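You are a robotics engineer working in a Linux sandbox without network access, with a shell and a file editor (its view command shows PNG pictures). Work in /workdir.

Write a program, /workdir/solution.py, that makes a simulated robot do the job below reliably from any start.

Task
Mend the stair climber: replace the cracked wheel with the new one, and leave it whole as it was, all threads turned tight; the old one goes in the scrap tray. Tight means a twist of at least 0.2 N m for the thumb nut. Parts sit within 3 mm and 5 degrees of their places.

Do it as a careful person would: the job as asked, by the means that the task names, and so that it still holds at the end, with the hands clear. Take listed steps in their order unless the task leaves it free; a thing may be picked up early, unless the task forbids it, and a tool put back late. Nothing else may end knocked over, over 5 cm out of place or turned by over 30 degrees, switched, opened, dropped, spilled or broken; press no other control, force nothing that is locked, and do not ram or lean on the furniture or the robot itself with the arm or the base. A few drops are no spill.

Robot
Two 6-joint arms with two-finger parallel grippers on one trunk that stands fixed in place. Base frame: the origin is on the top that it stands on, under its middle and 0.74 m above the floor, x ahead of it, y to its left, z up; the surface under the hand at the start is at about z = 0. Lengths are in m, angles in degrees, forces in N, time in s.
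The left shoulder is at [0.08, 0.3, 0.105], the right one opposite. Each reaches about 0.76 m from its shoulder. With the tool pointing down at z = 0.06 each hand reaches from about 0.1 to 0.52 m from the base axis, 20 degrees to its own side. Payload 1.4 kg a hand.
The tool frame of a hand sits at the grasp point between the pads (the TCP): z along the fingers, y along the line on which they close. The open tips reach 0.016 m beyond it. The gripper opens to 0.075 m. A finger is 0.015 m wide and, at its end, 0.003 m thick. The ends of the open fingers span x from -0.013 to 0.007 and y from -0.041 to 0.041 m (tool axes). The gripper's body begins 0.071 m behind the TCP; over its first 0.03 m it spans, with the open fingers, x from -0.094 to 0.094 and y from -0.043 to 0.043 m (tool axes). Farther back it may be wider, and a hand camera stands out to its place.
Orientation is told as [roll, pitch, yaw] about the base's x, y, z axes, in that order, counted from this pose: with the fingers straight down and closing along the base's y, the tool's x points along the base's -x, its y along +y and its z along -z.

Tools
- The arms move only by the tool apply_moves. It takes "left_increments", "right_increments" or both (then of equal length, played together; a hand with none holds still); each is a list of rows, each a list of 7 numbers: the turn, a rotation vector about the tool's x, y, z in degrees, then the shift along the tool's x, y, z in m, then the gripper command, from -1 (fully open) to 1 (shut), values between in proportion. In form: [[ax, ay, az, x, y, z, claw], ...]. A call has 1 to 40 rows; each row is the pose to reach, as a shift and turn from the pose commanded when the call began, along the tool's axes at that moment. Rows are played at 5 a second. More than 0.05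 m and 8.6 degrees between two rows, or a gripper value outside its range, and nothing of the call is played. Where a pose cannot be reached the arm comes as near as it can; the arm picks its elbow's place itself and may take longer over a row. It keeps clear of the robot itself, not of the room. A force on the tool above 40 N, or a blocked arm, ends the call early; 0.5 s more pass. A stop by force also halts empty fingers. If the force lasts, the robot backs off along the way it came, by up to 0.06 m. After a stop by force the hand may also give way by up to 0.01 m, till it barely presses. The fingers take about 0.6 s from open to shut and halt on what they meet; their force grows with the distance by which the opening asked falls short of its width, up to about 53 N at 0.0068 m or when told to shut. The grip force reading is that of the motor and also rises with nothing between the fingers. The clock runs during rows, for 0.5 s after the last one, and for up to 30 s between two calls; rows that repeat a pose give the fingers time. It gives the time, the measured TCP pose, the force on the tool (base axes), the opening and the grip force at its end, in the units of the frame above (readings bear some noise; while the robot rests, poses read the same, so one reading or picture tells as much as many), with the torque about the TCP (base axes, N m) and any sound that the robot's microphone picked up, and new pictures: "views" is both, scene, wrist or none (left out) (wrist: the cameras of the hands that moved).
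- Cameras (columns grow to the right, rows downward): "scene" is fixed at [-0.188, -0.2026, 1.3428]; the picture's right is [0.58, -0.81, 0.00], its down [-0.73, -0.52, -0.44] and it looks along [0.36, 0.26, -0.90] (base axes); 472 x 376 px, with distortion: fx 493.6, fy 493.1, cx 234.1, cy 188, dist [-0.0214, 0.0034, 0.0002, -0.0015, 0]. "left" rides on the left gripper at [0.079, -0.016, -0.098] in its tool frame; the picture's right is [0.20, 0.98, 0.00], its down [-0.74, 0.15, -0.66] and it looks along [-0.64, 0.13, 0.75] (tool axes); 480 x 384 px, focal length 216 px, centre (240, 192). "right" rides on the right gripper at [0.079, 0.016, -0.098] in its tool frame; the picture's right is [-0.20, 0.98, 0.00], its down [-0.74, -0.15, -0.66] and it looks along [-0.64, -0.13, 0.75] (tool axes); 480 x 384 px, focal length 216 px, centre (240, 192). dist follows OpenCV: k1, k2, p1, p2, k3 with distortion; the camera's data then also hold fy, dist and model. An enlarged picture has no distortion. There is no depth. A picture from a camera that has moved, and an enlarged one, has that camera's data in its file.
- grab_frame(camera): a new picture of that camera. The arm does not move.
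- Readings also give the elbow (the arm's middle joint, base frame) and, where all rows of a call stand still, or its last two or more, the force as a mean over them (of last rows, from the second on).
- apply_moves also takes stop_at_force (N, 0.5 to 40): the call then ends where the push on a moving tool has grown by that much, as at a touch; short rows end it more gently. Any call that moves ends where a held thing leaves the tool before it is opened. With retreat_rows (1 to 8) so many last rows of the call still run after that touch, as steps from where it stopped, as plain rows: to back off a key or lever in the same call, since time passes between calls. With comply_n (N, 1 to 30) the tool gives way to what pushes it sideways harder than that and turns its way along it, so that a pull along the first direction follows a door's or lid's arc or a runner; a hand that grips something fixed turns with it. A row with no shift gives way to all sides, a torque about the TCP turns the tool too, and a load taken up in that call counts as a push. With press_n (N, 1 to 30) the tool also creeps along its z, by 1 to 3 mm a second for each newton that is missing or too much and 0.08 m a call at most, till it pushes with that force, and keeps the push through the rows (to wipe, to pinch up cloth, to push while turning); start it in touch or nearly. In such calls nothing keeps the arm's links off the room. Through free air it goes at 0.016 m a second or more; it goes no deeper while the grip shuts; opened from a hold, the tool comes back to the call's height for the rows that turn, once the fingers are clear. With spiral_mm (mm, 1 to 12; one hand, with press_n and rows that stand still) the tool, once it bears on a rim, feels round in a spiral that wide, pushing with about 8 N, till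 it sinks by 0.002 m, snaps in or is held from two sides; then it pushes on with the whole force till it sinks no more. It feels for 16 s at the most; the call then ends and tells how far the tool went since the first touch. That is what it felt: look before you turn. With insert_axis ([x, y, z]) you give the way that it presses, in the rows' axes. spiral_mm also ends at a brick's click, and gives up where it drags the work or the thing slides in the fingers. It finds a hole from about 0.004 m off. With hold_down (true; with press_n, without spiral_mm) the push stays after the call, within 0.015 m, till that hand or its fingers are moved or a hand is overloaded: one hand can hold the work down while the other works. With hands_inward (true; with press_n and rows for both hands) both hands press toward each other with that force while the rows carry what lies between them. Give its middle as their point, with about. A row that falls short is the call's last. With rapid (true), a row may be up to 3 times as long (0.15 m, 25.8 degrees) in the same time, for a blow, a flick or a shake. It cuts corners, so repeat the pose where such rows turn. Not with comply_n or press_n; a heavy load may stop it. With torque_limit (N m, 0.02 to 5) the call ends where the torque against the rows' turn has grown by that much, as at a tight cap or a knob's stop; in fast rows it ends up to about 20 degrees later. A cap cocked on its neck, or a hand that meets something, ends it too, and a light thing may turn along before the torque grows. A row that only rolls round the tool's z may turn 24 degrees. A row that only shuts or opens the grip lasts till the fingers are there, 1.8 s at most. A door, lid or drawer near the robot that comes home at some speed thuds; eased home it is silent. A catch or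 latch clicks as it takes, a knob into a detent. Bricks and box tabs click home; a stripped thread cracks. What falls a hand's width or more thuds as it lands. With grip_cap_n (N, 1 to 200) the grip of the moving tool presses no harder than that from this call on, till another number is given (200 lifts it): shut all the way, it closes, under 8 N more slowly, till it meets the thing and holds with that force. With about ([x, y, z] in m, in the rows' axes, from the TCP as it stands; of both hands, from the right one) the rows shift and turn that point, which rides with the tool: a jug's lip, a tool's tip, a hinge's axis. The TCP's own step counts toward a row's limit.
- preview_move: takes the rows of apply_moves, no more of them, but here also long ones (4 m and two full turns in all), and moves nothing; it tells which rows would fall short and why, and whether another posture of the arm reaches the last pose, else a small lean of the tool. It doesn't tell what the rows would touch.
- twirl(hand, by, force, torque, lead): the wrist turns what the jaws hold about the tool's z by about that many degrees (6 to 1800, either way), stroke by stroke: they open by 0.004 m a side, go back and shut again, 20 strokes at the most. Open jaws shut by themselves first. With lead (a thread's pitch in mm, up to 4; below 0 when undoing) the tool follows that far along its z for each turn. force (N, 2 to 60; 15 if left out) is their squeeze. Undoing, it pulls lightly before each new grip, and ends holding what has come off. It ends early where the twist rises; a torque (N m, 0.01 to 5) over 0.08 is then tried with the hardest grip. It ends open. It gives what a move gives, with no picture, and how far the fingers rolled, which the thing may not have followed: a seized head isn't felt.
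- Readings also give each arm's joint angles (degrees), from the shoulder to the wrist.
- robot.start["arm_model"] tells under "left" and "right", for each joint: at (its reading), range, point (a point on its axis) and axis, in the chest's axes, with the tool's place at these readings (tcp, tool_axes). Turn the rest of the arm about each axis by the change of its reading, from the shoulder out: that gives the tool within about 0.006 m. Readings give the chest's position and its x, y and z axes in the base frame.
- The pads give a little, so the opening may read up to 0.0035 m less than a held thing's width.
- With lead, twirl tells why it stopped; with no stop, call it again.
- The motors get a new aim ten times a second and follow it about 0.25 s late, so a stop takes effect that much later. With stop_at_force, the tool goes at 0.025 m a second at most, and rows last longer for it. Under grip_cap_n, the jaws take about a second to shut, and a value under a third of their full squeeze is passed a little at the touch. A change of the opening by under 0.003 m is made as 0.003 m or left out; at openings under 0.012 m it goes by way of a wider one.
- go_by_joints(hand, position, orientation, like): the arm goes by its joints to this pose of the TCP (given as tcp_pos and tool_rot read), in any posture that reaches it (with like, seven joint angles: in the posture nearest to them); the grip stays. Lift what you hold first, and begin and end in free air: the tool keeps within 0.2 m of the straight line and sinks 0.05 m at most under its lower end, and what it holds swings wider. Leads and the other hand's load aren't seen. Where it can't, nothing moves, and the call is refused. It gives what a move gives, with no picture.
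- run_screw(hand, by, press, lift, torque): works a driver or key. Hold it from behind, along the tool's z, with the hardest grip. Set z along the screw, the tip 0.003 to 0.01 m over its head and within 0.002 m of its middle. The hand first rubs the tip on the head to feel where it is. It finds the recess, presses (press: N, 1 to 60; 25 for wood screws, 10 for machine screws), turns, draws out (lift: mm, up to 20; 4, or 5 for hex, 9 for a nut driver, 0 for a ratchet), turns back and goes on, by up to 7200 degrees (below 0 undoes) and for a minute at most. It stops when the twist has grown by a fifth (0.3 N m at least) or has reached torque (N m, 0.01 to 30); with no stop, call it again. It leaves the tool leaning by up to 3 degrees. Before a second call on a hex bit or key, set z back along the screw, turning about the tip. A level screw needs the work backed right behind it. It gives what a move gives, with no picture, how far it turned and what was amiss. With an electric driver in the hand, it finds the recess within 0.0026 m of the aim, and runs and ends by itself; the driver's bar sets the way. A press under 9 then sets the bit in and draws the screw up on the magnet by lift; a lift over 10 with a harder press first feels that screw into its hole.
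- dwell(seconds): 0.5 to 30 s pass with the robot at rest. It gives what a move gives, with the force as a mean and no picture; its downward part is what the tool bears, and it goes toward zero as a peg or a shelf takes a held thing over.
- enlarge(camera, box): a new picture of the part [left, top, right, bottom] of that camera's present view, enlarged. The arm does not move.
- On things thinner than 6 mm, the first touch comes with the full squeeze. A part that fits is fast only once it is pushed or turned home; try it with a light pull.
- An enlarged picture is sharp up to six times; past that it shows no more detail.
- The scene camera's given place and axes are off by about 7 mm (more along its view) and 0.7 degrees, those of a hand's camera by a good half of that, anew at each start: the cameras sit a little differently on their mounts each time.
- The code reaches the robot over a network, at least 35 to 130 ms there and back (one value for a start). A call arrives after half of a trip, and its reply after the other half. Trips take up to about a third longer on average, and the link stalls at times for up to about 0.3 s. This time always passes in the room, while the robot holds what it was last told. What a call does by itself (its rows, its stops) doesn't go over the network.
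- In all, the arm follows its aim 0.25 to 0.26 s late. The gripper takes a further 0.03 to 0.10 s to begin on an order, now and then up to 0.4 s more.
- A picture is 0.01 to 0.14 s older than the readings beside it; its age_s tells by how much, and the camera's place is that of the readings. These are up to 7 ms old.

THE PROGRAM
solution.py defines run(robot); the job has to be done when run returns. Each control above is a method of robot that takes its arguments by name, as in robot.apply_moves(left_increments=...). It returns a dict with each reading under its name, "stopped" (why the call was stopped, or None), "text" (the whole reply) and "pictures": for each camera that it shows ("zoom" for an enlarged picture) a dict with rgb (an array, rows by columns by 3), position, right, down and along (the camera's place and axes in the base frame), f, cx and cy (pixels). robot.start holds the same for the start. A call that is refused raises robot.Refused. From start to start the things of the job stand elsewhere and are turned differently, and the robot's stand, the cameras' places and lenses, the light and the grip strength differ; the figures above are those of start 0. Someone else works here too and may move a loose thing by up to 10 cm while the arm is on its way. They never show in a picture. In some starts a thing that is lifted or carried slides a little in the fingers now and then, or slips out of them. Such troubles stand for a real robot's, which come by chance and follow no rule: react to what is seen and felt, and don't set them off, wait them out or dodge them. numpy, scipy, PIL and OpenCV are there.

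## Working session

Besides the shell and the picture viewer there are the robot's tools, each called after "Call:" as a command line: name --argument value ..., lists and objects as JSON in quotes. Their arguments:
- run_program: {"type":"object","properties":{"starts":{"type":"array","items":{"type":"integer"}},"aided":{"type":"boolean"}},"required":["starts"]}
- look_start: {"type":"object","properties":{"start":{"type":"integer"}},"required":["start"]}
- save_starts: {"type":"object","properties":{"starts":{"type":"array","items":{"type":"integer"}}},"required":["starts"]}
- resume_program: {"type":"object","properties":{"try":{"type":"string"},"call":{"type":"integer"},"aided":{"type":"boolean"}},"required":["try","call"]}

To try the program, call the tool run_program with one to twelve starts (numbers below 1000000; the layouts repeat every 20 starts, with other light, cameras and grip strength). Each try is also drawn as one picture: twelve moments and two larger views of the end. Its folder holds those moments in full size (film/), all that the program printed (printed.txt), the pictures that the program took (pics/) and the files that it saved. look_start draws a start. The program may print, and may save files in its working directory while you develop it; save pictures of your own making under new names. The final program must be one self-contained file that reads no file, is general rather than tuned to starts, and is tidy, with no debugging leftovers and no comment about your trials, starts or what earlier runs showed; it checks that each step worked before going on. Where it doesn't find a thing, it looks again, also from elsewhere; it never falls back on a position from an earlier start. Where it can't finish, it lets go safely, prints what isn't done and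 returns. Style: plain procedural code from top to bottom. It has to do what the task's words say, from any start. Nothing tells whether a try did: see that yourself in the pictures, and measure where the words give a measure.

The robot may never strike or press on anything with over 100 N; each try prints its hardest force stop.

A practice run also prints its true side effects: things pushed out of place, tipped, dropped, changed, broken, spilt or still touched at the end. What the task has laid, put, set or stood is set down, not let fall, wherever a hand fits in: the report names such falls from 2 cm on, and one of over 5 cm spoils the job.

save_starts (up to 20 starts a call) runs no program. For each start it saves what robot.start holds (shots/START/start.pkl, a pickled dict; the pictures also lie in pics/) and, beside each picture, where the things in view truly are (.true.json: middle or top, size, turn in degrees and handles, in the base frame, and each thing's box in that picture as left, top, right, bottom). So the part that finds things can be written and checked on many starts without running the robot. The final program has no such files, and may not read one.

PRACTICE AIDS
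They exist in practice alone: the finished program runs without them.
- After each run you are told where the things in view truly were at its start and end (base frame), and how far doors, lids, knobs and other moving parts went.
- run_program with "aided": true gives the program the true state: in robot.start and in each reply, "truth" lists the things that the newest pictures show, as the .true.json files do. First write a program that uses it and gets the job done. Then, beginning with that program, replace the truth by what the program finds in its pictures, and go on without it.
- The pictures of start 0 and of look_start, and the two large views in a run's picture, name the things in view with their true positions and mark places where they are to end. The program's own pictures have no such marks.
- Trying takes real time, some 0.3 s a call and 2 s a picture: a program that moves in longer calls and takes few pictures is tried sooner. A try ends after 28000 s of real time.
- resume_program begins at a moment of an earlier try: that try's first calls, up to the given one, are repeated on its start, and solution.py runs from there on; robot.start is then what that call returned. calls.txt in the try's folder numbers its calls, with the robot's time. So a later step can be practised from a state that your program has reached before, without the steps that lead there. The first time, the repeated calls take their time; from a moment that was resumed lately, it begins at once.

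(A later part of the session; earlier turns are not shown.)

Call:
run_program --starts '[220,221,222,223,224,225,226,227,228,229,230,231]'

```text
start 220: the program ran to its end; ended at 937 s after 484 calls; force stops 0; side effects: none; picture: runs/052_start220/film.png
truly, at the start (base frame, m): wheel middle [0.15, 0.097, 0.02], turned 31.0 degrees; wheel middle [0.389, 0.21, 0.045], turned -90.0 degrees; wheel middle [0.308, 0.257, 0.045], turned -90.0 degrees; star plate middle [0.348, 0.21, 0.08], turned -90.0 degrees; thumb nut middle [0.389, 0.21, 0.078], turned -90.0 degrees; thumb nut middle [0.308, 0.257, 0.078], turned -90.0 degrees; thumb nut middle [0.308, 0.163, 0.078], turned -90.0 degrees; cracked wheel middle [0.308, 0.163, 0.045], turned -90.0 degrees; scrap tray top [0.33, -0.125, 0.004], turned -90.0 degrees; stock carton middle [0.475, -0.355, 0.025], turned -89.0 degrees; stock carton middle [0.285, -0.355, 0.025], turned -91.0 degrees; scrap tray middle [0.33, -0.125, 0.018], turned -90.0 degrees; stock carton middle [0.665, -0.355, 0.025], turned -91.0 degrees; leaflet middle [0.645, 0.123, 0.133], turned -91.0 degrees
truly, at the end (base frame, m): wheel middle [0.308, 0.163, 0.045], turned 72.0 degrees; wheel middle [0.389, 0.21, 0.045], turned -90.0 degrees; wheel middle [0.308, 0.257, 0.045], turned -90.0 degrees; star plate middle [0.348, 0.21, 0.079], turned -90.0 degrees; thumb nut middle [0.389, 0.21, 0.078], turned 27.0 degrees; thumb nut middle [0.308, 0.257, 0.078], turned -38.0 degrees; thumb nut middle [0.308, 0.163, 0.078], turned 35.0 degrees; cracked wheel middle [0.331, -0.128, 0.024], turned 153.0 degrees; scrap tray top [0.33, -0.125, 0.004], turned -90.0 degrees; stock carton middle [0.475, -0.355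, 0.025], turned -89.0 degrees; stock carton middle [0.285, -0.355, 0.025], turned -91.0 degrees; scrap tray middle [0.33, -0.125, 0.018], turned -90.0 degrees; stock carton middle [0.665, -0.355, 0.025], turned -91.0 degrees; leaflet middle [0.645, 0.123, 0.133], turned -91.0 degrees
The stair climber is mended. Twist on its nuts (N m): 0.46 0.50 0.51

start 221: the program ran to its end; ended at 1062 s after 553 calls; force stops 0; side effects: none; picture: runs/052_start221/film.png
truly, at the start (base frame, m): wheel middle [0.197, -0.24, 0.02], turned -98.0 degrees; wheel middle [0.339, -0.09, 0.045], turned -90.0 degrees; wheel middle [0.258, -0.043, 0.045], turned -90.0 degrees; star plate middle [0.298, -0.09, 0.08], turned -90.0 degrees; thumb nut middle [0.339, -0.09, 0.078], turned -90.0 degrees; thumb nut middle [0.258, -0.043, 0.078], turned -90.0 degrees; thumb nut middle [0.258, -0.137, 0.078], turned -90.0 degrees; cracked wheel middle [0.258, -0.137, 0.045], turned -90.0 degrees; scrap tray top [0.28, -0.425, 0.004], turned -90.0 degrees; stock carton middle [0.425, 0.475, 0.025], turned -91.0 degrees; scrap tray middle [0.28, -0.425, 0.018], turned -90.0 degrees; stock carton middle [0.235, 0.475, 0.025], turned -89.0 degrees; stock carton middle [0.615, 0.475, 0.025], turned -89.0 degrees; leaflet middle [0.57, -0.043, 0.133], turned -96.0 degrees; stock carton middle [0.425, -0.655, 0.025], turned -89.0 degrees; stock carton middle [0.235, -0.655, 0.025], turned -91.0 degrees
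truly, at the end (base frame, m): wheel middle [0.258, -0.137, 0.045], turned -52.0 degrees; wheel middle [0.339, -0.09, 0.045], turned -90.0 degrees; wheel middle [0.258, -0.043, 0.045], turned -90.0 degrees; star plate middle [0.298, -0.091, 0.079], turned -90.0 degrees; thumb nut middle [0.339, -0.09, 0.078], turned 17.0 degrees; thumb nut middle [0.258, -0.043, 0.078], turned 89.0 degrees; thumb nut middle [0.258, -0.137, 0.078], turned 30.0 degrees; cracked wheel middle [0.28, -0.421, 0.024], turned -160.0 degrees; stock carton middle [0.425, 0.475, 0.025], turned -91.0 degrees; scrap tray middle [0.28, -0.425, 0.018], turned -90.0 degrees; stock carton middle [0.235, 0.475, 0.025], turned -89.0 degrees; stock carton middle [0.615, 0.475, 0.025], turned -89.0 degrees; leaflet middle [0.57, -0.043, 0.133], turned -96.0 degrees; stock carton middle [0.425, -0.655, 0.025], turned -89.0 degrees; stock carton middle [0.235, -0.655, 0.025], turned -91.0 degrees; stock carton middle [0.615, -0.655, 0.025], turned -91.0 degrees
The stair climber is mended. Twist on its nuts (N m): 0.51 0.46 0.46

start 222: the program ran to its end; ended at 977 s after 506 calls; force stops 0; side effects: none; picture: runs/052_start222/film.png
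truly, at the start (base frame, m): wheel middle [0.256, -0.244, 0.02], turned -130.0 degrees; wheel middle [0.389, -0.09, 0.045], turned -90.0 degrees; wheel middle [0.308, -0.043, 0.045], turned -90.0 degrees; star plate middle [0.348, -0.09, 0.08], turned -90.0 degrees; thumb nut middle [0.389, -0.09, 0.078], turned -90.0 degrees; thumb nut middle [0.308, -0.043, 0.078], turned -90.0 degrees; thumb nut middle [0.308, -0.137, 0.078], turned -90.0 degrees; cracked wheel middle [0.308, -0.137, 0.045], turned -90.0 degrees; scrap tray top [0.33, -0.425, 0.004], turned -90.0 degrees; scrap tray middle [0.33, -0.425, 0.018], turned -90.0 degrees; stock carton middle [0.475, 0.475, 0.025], turned -91.0 degrees; stock carton middle [0.285, 0.475, 0.025], turned -89.0 degrees; leaflet middle [0.611, -0.163, 0.133], turned -94.0 degrees; stock carton middle [0.665, 0.475, 0.025], turned -89.0 degrees; stock carton middle [0.475, -0.655, 0.025], turned -89.0 degrees; stock carton middle [0.285, -0.655, 0.025], turned -91.0 degrees
truly, at the end (base frame, m): wheel middle [0.308, -0.137, 0.045], turned -112.0 degrees; wheel middle [0.389, -0.09, 0.045], turned -90.0 degrees; wheel middle [0.308, -0.043, 0.045], turned -90.0 degrees; star plate middle [0.348, -0.091, 0.079], turned -90.0 degrees; thumb nut middle [0.389, -0.09, 0.078], turned -2.0 degrees; thumb nut middle [0.308, -0.043, 0.078], turned 20.0 degrees; thumb nut middle [0.308, -0.137, 0.078], turned 29.0 degrees; cracked wheel middle [0.329, -0.424, 0.024], turned -148.0 degrees; scrap tray top [0.33, -0.425, 0.004], turned -90.0 degrees; scrap tray middle [0.33, -0.425, 0.018], turned -90.0 degrees; stock carton middle [0.475, 0.475, 0.025], turned -91.0 degrees; stock carton middle [0.285, 0.475, 0.025], turned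 -89.0 degrees; leaflet middle [0.611, -0.163, 0.133], turned -94.0 degrees; stock carton middle [0.665, 0.475, 0.025], turned -89.0 degrees; stock carton middle [0.475, -0.655, 0.025], turned -89.0 degrees; stock carton middle [0.285, -0.655, 0.025], turned -91.0 degrees
The stair climber is mended. Twist on its nuts (N m): 0.46 0.47 0.51

start 223: the program ran to its end; ended at 1017 s after 525 calls; force stops 0; side effects: none; picture: runs/052_start223/film.png
truly, at the start (base frame, m): wheel middle [0.137, 0.095, 0.02], turned 0.0 degrees; wheel middle [0.389, 0.21, 0.045], turned -90.0 degrees; wheel middle [0.308, 0.257, 0.045], turned -90.0 degrees; star plate middle [0.348, 0.21, 0.08], turned -90.0 degrees; thumb nut middle [0.389, 0.21, 0.078], turned -90.0 degrees; thumb nut middle [0.308, 0.257, 0.078], turned -90.0 degrees; thumb nut middle [0.308, 0.163, 0.078], turned -90.0 degrees; cracked wheel middle [0.308, 0.163, 0.045], turned -90.0 degrees; scrap tray top [0.33, -0.125, 0.004], turned -90.0 degrees; stock carton middle [0.475, -0.355, 0.025], turned -89.0 degrees; stock carton middle [0.285, -0.355, 0.025], turned -91.0 degrees; leaflet middle [0.57, 0.32, 0.133], turned -89.0 degrees; scrap tray middle [0.33, -0.125, 0.018], turned -90.0 degrees; stock carton middle [0.665, -0.355, 0.025], turned -91.0 degrees; remote middle [0.355, -0.687, 0.008], turned 15.0 degrees; battery middle [0.26, -0.687, 0.009], turned 9.0 degrees
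truly, at the end (base frame, m): wheel middle [0.308, 0.163, 0.045], turned 42.0 degrees; wheel middle [0.389, 0.21, 0.045], turned -90.0 degrees; wheel middle [0.308, 0.257, 0.045], turned -90.0 degrees; star plate middle [0.348, 0.21, 0.079], turned -90.0 degrees; thumb nut middle [0.389, 0.21, 0.078], turned 22.0 degrees; thumb nut middle [0.308, 0.257, 0.078], turned 29.0 degrees; thumb nut middle [0.308, 0.163, 0.078], turned 33.0 degrees; cracked wheel middle [0.331, -0.125, 0.024], turned -28.0 degrees; scrap tray top [0.33, -0.125, 0.004], turned -90.0 degrees; stock carton middle [0.475, -0.355, 0.025], turned -89.0 degrees; stock carton middle [0.285, -0.355, 0.025], turned -91.0 degrees; leaflet middle [0.57, 0.32, 0.133], turned -89.0 degrees; scrap tray middle [0.33, -0.125, 0.018], turned -90.0 degrees; stock carton middle [0.665, -0.355, 0.025], turned -91.0 degrees; remote middle [0.355, -0.687, 0.008], turned 15.0 degrees; battery middle [0.26, -0.687, 0.009], turned 9.0 degrees
The stair climber is mended. Twist on its nuts (N m): 0.52 0.55 0.50

start 224: the program ran to its end; ended at 1010 s after 527 calls; force stops 0; side effects: none; picture: runs/052_start224/film.png
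truly, at the start (base frame, m): wheel middle [0.275, -0.266, 0.02], turned 58.0 degrees; wheel middle [0.389, -0.09, 0.045], turned -90.0 degrees; wheel middle [0.308, -0.043, 0.045], turned -90.0 degrees; star plate middle [0.348, -0.09, 0.08], turned -90.0 degrees; thumb nut middle [0.389, -0.09, 0.078], turned -90.0 degrees; thumb nut middle [0.308, -0.043, 0.078], turned -90.0 degrees; thumb nut middle [0.308, -0.137, 0.078], turned -90.0 degrees; cracked wheel middle [0.308, -0.137, 0.045], turned -90.0 degrees; scrap tray top [0.33, -0.425, 0.004], turned -90.0 degrees; scrap tray middle [0.33, -0.425, 0.018], turned -90.0 degrees; stock carton middle [0.475, 0.475, 0.025], turned -91.0 degrees; stock carton middle [0.285, 0.475, 0.025], turned -89.0 degrees; leaflet middle [0.59, -0.049, 0.133], turned -76.0 degrees; stock carton middle [0.665, 0.475, 0.025], turned -89.0 degrees; stock carton middle [0.475, -0.655, 0.025], turned -89.0 degrees; stock carton middle [0.285, -0.655, 0.025], turned -91.0 degrees
truly, at the end (base frame, m): wheel middle [0.308, -0.137, 0.045], turned 84.0 degrees; wheel middle [0.389, -0.09, 0.045], turned -90.0 degrees; wheel middle [0.308, -0.043, 0.045], turned -90.0 degrees; star plate middle [0.348, -0.09, 0.079], turned -90.0 degrees; thumb nut middle [0.389, -0.09, 0.078], turned -72.0 degrees; thumb nut middle [0.308, -0.043, 0.078], turned 16.0 degrees; thumb nut middle [0.308, -0.137, 0.078], turned 33.0 degrees; cracked wheel middle [0.329, -0.424, 0.024], turned -149.0 degrees; scrap tray top [0.33, -0.425, 0.004], turned -90.0 degrees; scrap tray middle [0.33, -0.425, 0.018], turned -90.0 degrees; stock carton middle [0.475, 0.475, 0.025], turned -91.0 degrees; stock carton middle [0.285, 0.475, 0.025], turned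 -89.0 degrees; leaflet middle [0.59, -0.049, 0.133], turned -76.0 degrees; stock carton middle [0.665, 0.475, 0.025], turned -89.0 degrees; stock carton middle [0.475, -0.655, 0.025], turned -89.0 degrees; stock carton middle [0.285, -0.655, 0.025], turned -91.0 degrees
The stair climber is mended. Twist on its nuts (N m): 0.46 0.50 0.47

start 225: the program ran to its end; ended at 965 s after 486 calls; force stops 0; side effects: none; picture: runs/052_start225/film.png
truly, at the start (base frame, m): wheel middle [0.266, -0.243, 0.02], turned -114.0 degrees; wheel middle [0.389, -0.09, 0.045], turned -90.0 degrees; wheel middle [0.308, -0.043, 0.045], turned -90.0 degrees; star plate middle [0.348, -0.09, 0.08], turned -90.0 degrees; thumb nut middle [0.389, -0.09, 0.078], turned -90.0 degrees; thumb nut middle [0.308, -0.043, 0.078], turned -90.0 degrees; thumb nut middle [0.308, -0.137, 0.078], turned -90.0 degrees; cracked wheel middle [0.308, -0.137, 0.045], turned -90.0 degrees; scrap tray top [0.33, -0.425, 0.004], turned -90.0 degrees; scrap tray middle [0.33, -0.425, 0.018], turned -90.0 degrees; stock carton middle [0.475, 0.475, 0.025], turned -91.0 degrees; stock carton middle [0.285, 0.475, 0.025], turned -89.0 degrees; stock carton middle [0.665, 0.475, 0.025], turned -89.0 degrees; leaflet middle [0.587, 0.004, 0.133], turned -83.0 degrees; stock carton middle [0.475, -0.655, 0.025], turned -89.0 degrees; stock carton middle [0.285, -0.655, 0.025], turned -91.0 degrees
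truly, at the end (base frame, m): wheel middle [0.308, -0.137, 0.045], turned -95.0 degrees; wheel middle [0.389, -0.09, 0.045], turned -90.0 degrees; wheel middle [0.308, -0.043, 0.045], turned -90.0 degrees; star plate middle [0.348, -0.09, 0.079], turned -90.0 degrees; thumb nut middle [0.389, -0.09, 0.078], turned 3.0 degrees; thumb nut middle [0.308, -0.043, 0.078], turned 23.0 degrees; thumb nut middle [0.308, -0.137, 0.078], turned 31.0 degrees; cracked wheel middle [0.329, -0.422, 0.024], turned -146.0 degrees; scrap tray top [0.33, -0.425, 0.004], turned -90.0 degrees; scrap tray middle [0.33, -0.425, 0.018], turned -90.0 degrees; stock carton middle [0.475, 0.475, 0.025], turned -91.0 degrees; stock carton middle [0.285, 0.475, 0.025], turned -89.0 degrees; stock carton middle [0.665, 0.475, 0.025], turned -89.0 degrees; leaflet middle [0.587, 0.004, 0.133], turned -83.0 degrees; stock carton middle [0.475, -0.655, 0.025], turned -89.0 degrees; stock carton middle [0.285, -0.655, 0.025], turned -91.0 degrees
The stair climber is mended. Twist on its nuts (N m): 0.50 0.51 0.46

start 226: the program ran to its end; ended at 952 s after 486 calls; force stops 0; side effects: none; picture: runs/052_start226/film.png
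truly, at the start (base frame, m): wheel middle [0.181, -0.243, 0.02], turned 170.0 degrees; wheel middle [0.389, -0.09, 0.045], turned -90.0 degrees; wheel middle [0.308, -0.043, 0.045], turned -90.0 degrees; star plate middle [0.348, -0.09, 0.08], turned -90.0 degrees; thumb nut middle [0.389, -0.09, 0.078], turned -90.0 degrees; thumb nut middle [0.308, -0.043, 0.078], turned -90.0 degrees; thumb nut middle [0.308, -0.137, 0.078], turned -90.0 degrees; cracked wheel middle [0.308, -0.137, 0.045], turned -90.0 degrees; scrap tray top [0.33, -0.425, 0.004], turned -90.0 degrees; scrap tray middle [0.33, -0.425, 0.018], turned -90.0 degrees; stock carton middle [0.475, 0.475, 0.025], turned -91.0 degrees; stock carton middle [0.285, 0.475, 0.025], turned -89.0 degrees; leaflet middle [0.585, 0.048, 0.133], turned -78.0 degrees; stock carton middle [0.665, 0.475, 0.025], turned -89.0 degrees; stock carton middle [0.475, -0.655, 0.025], turned -89.0 degrees; stock carton middle [0.285, -0.655, 0.025], turned -91.0 degrees
truly, at the end (base frame, m): wheel middle [0.308, -0.137, 0.045], turned -151.0 degrees; wheel middle [0.389, -0.09, 0.045], turned -90.0 degrees; wheel middle [0.308, -0.043, 0.045], turned -90.0 degrees; star plate middle [0.348, -0.09, 0.079], turned -90.0 degrees; thumb nut middle [0.389, -0.09, 0.078], turned -31.0 degrees; thumb nut middle [0.308, -0.043, 0.078], turned 17.0 degrees; thumb nut middle [0.308, -0.137, 0.078], turned 28.0 degrees; cracked wheel middle [0.329, -0.426, 0.024], turned -147.0 degrees; scrap tray top [0.33, -0.425, 0.004], turned -90.0 degrees; scrap tray middle [0.33, -0.425, 0.018], turned -90.0 degrees; stock carton middle [0.475, 0.475, 0.025], turned -91.0 degrees; stock carton middle [0.285, 0.475, 0.025], turned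 -89.0 degrees; leaflet middle [0.585, 0.048, 0.133], turned -78.0 degrees; stock carton middle [0.665, 0.475, 0.025], turned -89.0 degrees; stock carton middle [0.475, -0.655, 0.025], turned -89.0 degrees; stock carton middle [0.285, -0.655, 0.025], turned -91.0 degrees
The stair climber is mended. Twist on its nuts (N m): 0.48 0.48 0.47

start 227: the program ran to its end; ended at 959 s after 515 calls; force stops 0; side effects: none; picture: runs/052_start227/film.png
truly, at the start (base frame, m): wheel middle [0.346, -0.249, 0.02], turned -6.0 degrees; wheel middle [0.339, -0.09, 0.045], turned -90.0 degrees; wheel middle [0.258, -0.043, 0.045], turned -90.0 degrees; star plate middle [0.298, -0.09, 0.08], turned -90.0 degrees; thumb nut middle [0.339, -0.09, 0.078], turned -90.0 degrees; thumb nut middle [0.258, -0.043, 0.078], turned -90.0 degrees; thumb nut middle [0.258, -0.137, 0.078], turned -90.0 degrees; cracked wheel middle [0.258, -0.137, 0.045], turned -90.0 degrees; scrap tray top [0.28, -0.425, 0.004], turned -90.0 degrees; stock carton middle [0.425, 0.475, 0.025], turned -91.0 degrees; scrap tray middle [0.28, -0.425, 0.018], turned -90.0 degrees; stock carton middle [0.235, 0.475, 0.025], turned -89.0 degrees; stock carton middle [0.615, 0.475, 0.025], turned -89.0 degrees; leaflet middle [0.581, 0.001, 0.133], turned -94.0 degrees; stock carton middle [0.425, -0.655, 0.025], turned -89.0 degrees; stock carton middle [0.235, -0.655, 0.025], turned -91.0 degrees
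truly, at the end (base frame, m): wheel middle [0.258, -0.137, 0.045], turned 26.0 degrees; wheel middle [0.339, -0.09, 0.045], turned -90.0 degrees; wheel middle [0.258, -0.043, 0.045], turned -90.0 degrees; star plate middle [0.298, -0.091, 0.079], turned -90.0 degrees; thumb nut middle [0.339, -0.09, 0.078], turned 22.0 degrees; thumb nut middle [0.258, -0.043, 0.078], turned 30.0 degrees; thumb nut middle [0.258, -0.137, 0.078], turned 1.0 degrees; cracked wheel middle [0.28, -0.426, 0.024], turned -159.0 degrees; scrap tray top [0.28, -0.425, 0.004], turned -90.0 degrees; stock carton middle [0.425, 0.475, 0.025], turned -91.0 degrees; scrap tray middle [0.28, -0.425, 0.018], turned -90.0 degrees; stock carton middle [0.235, 0.475, 0.025], turned -89.0 degrees; stock carton middle [0.615, 0.475, 0.025], turned -89.0 degrees; leaflet middle [0.581, 0.001, 0.133], turned -94.0 degrees; stock carton middle [0.425, -0.655, 0.025], turned -89.0 degrees; stock carton middle [0.235, -0.655, 0.025], turned -91.0 degrees
The stair climber is mended. Twist on its nuts (N m): 0.48 0.48 0.47

start 228: the program ran to its end; ended at 972 s after 485 calls; force stops 0; side effects: none; picture: runs/052_start228/film.png
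truly, at the start (base frame, m): wheel middle [0.406, -0.274, 0.02], turned 144.0 degrees; wheel middle [0.389, -0.09, 0.045], turned -90.0 degrees; wheel middle [0.308, -0.043, 0.045], turned -90.0 degrees; star plate middle [0.348, -0.09, 0.08], turned -90.0 degrees; thumb nut middle [0.389, -0.09, 0.078], turned -90.0 degrees; thumb nut middle [0.308, -0.043, 0.078], turned -90.0 degrees; thumb nut middle [0.308, -0.137, 0.078], turned -90.0 degrees; cracked wheel middle [0.308, -0.137, 0.045], turned -90.0 degrees; scrap tray top [0.33, -0.425, 0.004], turned -90.0 degrees; scrap tray middle [0.33, -0.425, 0.018], turned -90.0 degrees; stock carton middle [0.475, 0.475, 0.025], turned -91.0 degrees; stock carton middle [0.285, 0.475, 0.025], turned -89.0 degrees; leaflet middle [0.621, -0.126, 0.133], turned -93.0 degrees; stock carton middle [0.665, 0.475, 0.025], turned -89.0 degrees; stock carton middle [0.475, -0.655, 0.025], turned -89.0 degrees; stock carton middle [0.285, -0.655, 0.025], turned -91.0 degrees
truly, at the end (base frame, m): wheel middle [0.308, -0.137, 0.045], turned 173.0 degrees; wheel middle [0.389, -0.09, 0.045], turned -90.0 degrees; wheel middle [0.308, -0.043, 0.045], turned -90.0 degrees; star plate middle [0.348, -0.09, 0.079], turned -90.0 degrees; thumb nut middle [0.389, -0.09, 0.078], turned 12.0 degrees; thumb nut middle [0.308, -0.043, 0.078], turned 24.0 degrees; thumb nut middle [0.308, -0.137, 0.078], turned 29.0 degrees; cracked wheel middle [0.328, -0.423, 0.024], turned -148.0 degrees; scrap tray top [0.33, -0.425, 0.004], turned -90.0 degrees; scrap tray middle [0.33, -0.425, 0.018], turned -90.0 degrees; stock carton middle [0.475, 0.475, 0.025], turned -91.0 degrees; stock carton middle [0.285, 0.475, 0.025], turned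 -89.0 degrees; leaflet middle [0.621, -0.126, 0.133], turned -93.0 degrees; stock carton middle [0.665, 0.475, 0.025], turned -89.0 degrees; stock carton middle [0.475, -0.655, 0.025], turned -89.0 degrees; stock carton middle [0.285, -0.655, 0.025], turned -91.0 degrees
The stair climber is mended. Twist on its nuts (N m): 0.50 0.47 0.56

start 229: the program ran to its end; ended at 1010 s after 524 calls; force stops 0; side effects: none; picture: runs/052_start229/film.png
truly, at the start (base frame, m): wheel middle [0.346, -0.271, 0.02], turned 69.0 degrees; wheel middle [0.339, -0.09, 0.045], turned -90.0 degrees; wheel middle [0.258, -0.043, 0.045], turned -90.0 degrees; star plate middle [0.298, -0.09, 0.08], turned -90.0 degrees; thumb nut middle [0.339, -0.09, 0.078], turned -90.0 degrees; thumb nut middle [0.258, -0.043, 0.078], turned -90.0 degrees; thumb nut middle [0.258, -0.137, 0.078], turned -90.0 degrees; cracked wheel middle [0.258, -0.137, 0.045], turned -90.0 degrees; stock carton middle [0.425, 0.475, 0.025], turned -91.0 degrees; scrap tray middle [0.28, -0.425, 0.018], turned -90.0 degrees; stock carton middle [0.235, 0.475, 0.025], turned -89.0 degrees; stock carton middle [0.615, 0.475, 0.025], turned -89.0 degrees; leaflet middle [0.57, -0.023, 0.133], turned -96.0 degrees; stock carton middle [0.425, -0.655, 0.025], turned -89.0 degrees; stock carton middle [0.235, -0.655, 0.025], turned -91.0 degrees; stock carton middle [0.615, -0.655, 0.025], turned -91.0 degrees
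truly, at the end (base frame, m): wheel middle [0.258, -0.137, 0.045], turned 103.0 degrees; wheel middle [0.339, -0.09, 0.045], turned -90.0 degrees; wheel middle [0.258, -0.043, 0.045], turned -90.0 degrees; star plate middle [0.298, -0.091, 0.079], turned -90.0 degrees; thumb nut middle [0.339, -0.09, 0.078], turned 24.0 degrees; thumb nut middle [0.258, -0.043, 0.078], turned -2.0 degrees; thumb nut middle [0.258, -0.137, 0.078], turned 34.0 degrees; cracked wheel middle [0.278, -0.424, 0.024], turned 154.0 degrees; stock carton middle [0.425, 0.475, 0.025], turned -91.0 degrees; scrap tray middle [0.28, -0.425, 0.018], turned -90.0 degrees; stock carton middle [0.235, 0.475, 0.025], turned -89.0 degrees; stock carton middle [0.615, 0.475, 0.025], turned -89.0 degrees; leaflet middle [0.57, -0.023, 0.133], turned -96.0 degrees; stock carton middle [0.425, -0.655, 0.025], turned -89.0 degrees; stock carton middle [0.235, -0.655, 0.025], turned -91.0 degrees; stock carton middle [0.615, -0.655, 0.025], turned -91.0 degrees
The stair climber is mended. Twist on its nuts (N m): 0.52 0.47 0.52

start 230: the program ran to its end; ended at 969 s after 521 calls; force stops 0; side effects: none; picture: runs/052_start230/film.png
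truly, at the start (base frame, m): wheel middle [0.285, -0.25, 0.02], turned -53.0 degrees; wheel middle [0.389, -0.09, 0.045], turned -90.0 degrees; wheel middle [0.308, -0.043, 0.045], turned -90.0 degrees; star plate middle [0.348, -0.09, 0.08], turned -90.0 degrees; thumb nut middle [0.389, -0.09, 0.078], turned -90.0 degrees; thumb nut middle [0.308, -0.043, 0.078], turned -90.0 degrees; thumb nut middle [0.308, -0.137, 0.078], turned -90.0 degrees; cracked wheel middle [0.308, -0.137, 0.045], turned -90.0 degrees; scrap tray top [0.33, -0.425, 0.004], turned -90.0 degrees; scrap tray middle [0.33, -0.425, 0.018], turned -90.0 degrees; stock carton middle [0.475, 0.475, 0.025], turned -91.0 degrees; stock carton middle [0.285, 0.475, 0.025], turned -89.0 degrees; leaflet middle [0.595, 0.033, 0.133], turned -103.0 degrees; stock carton middle [0.665, 0.475, 0.025], turned -89.0 degrees; stock carton middle [0.475, -0.655, 0.025], turned -89.0 degrees; stock carton middle [0.285, -0.655, 0.025], turned -91.0 degrees
truly, at the end (base frame, m): wheel middle [0.308, -0.137, 0.045], turned -33.0 degrees; wheel middle [0.389, -0.09, 0.045], turned -90.0 degrees; wheel middle [0.308, -0.043, 0.045], turned -90.0 degrees; star plate middle [0.348, -0.09, 0.079], turned -90.0 degrees; thumb nut middle [0.389, -0.09, 0.078], turned 15.0 degrees; thumb nut middle [0.308, -0.043, 0.078], turned 28.0 degrees; thumb nut middle [0.308, -0.137, 0.078], turned 29.0 degrees; cracked wheel middle [0.328, -0.423, 0.024], turned -148.0 degrees; scrap tray top [0.33, -0.425, 0.004], turned -90.0 degrees; scrap tray middle [0.33, -0.425, 0.018], turned -90.0 degrees; stock carton middle [0.475, 0.475, 0.025], turned -91.0 degrees; stock carton middle [0.285, 0.475, 0.025], turned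 -89.0 degrees; leaflet middle [0.595, 0.033, 0.133], turned -103.0 degrees; stock carton middle [0.665, 0.475, 0.025], turned -89.0 degrees; stock carton middle [0.475, -0.655, 0.025], turned -89.0 degrees; stock carton middle [0.285, -0.655, 0.025], turned -91.0 degrees
The stair climber is mended. Twist on its nuts (N m): 0.48 0.48 0.48

start 231: the program ran to its end; ended at 979 s after 525 calls; force stops 0; side effects: none; picture: runs/052_start231/film.png
truly, at the start (base frame, m): wheel middle [0.399, -0.298, 0.02], turned 66.0 degrees; wheel middle [0.389, -0.14, 0.045], turned -90.0 degrees; wheel middle [0.308, -0.093, 0.045], turned -90.0 degrees; star plate middle [0.348, -0.14, 0.08], turned -90.0 degrees; thumb nut middle [0.389, -0.14, 0.078], turned -90.0 degrees; thumb nut middle [0.308, -0.093, 0.078], turned -90.0 degrees; thumb nut middle [0.308, -0.187, 0.078], turned -90.0 degrees; cracked wheel middle [0.308, -0.187, 0.045], turned -90.0 degrees; scrap tray top [0.33, -0.475, 0.004], turned -90.0 degrees; stock carton middle [0.475, 0.425, 0.025], turned -91.0 degrees; stock carton middle [0.285, 0.425, 0.025], turned -89.0 degrees; scrap tray middle [0.33, -0.475, 0.018], turned -90.0 degrees; stock carton middle [0.665, 0.425, 0.025], turned -89.0 degrees; leaflet middle [0.633, -0.059, 0.133], turned -86.0 degrees; stock carton middle [0.475, -0.705, 0.025], turned -89.0 degrees; stock carton middle [0.285, -0.705, 0.025], turned -91.0 degrees
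truly, at the end (base frame, m): wheel middle [0.308, -0.187, 0.045], turned 90.0 degrees; wheel middle [0.389, -0.14, 0.045], turned -90.0 degrees; wheel middle [0.308, -0.093, 0.045], turned -90.0 degrees; star plate middle [0.348, -0.14, 0.079], turned -90.0 degrees; thumb nut middle [0.389, -0.14, 0.078], turned 31.0 degrees; thumb nut middle [0.308, -0.093, 0.078], turned 30.0 degrees; thumb nut middle [0.308, -0.187, 0.078], turned 78.0 degrees; cracked wheel middle [0.329, -0.475, 0.024], turned -147.0 degrees; scrap tray top [0.33, -0.475, 0.004], turned -90.0 degrees; stock carton middle [0.475, 0.425, 0.025], turned -91.0 degrees; stock carton middle [0.285, 0.425, 0.025], turned -89.0 degrees; scrap tray middle [0.33, -0.475, 0.018], turned -90.0 degrees; stock carton middle [0.665, 0.425, 0.025], turned -89.0 degrees; leaflet middle [0.633, -0.059, 0.133], turned -86.0 degrees; stock carton middle [0.475, -0.705, 0.025], turned -89.0 degrees
The stair climber is mended. Twist on its nuts (N m): 0.48 0.51 0.49
```

```bash
cd /workdir; cp -r src src_052; python - <<'E'
import cv2,glob,numpy as np
ims=[]
for r in sorted(glob.glob('runs/052_*')):
    im=cv2.imread(r+'/film.png')[600:1000,60:580]
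    im=cv2.resize(im,(480,369),interpolation=cv2.INTER_AREA); cv2.putText(im,r[-3:],(5,20),0,0.7,(0,255,255),2); ims.append(im)
cv2.imwrite('m.png',np.vstack([np.hstack(ims[i:i+4]) for i in range(0,12,4)]))
E
ls runs/052_start220/film
```

```text
00_0s.png
01_36s.png
02_83s.png
03_113s.png
04_165s.png
05_212s.png
06_300s.png
07_372s.png
08_526s.png
09_658s.png
10_867s.png
11_937s.png
```

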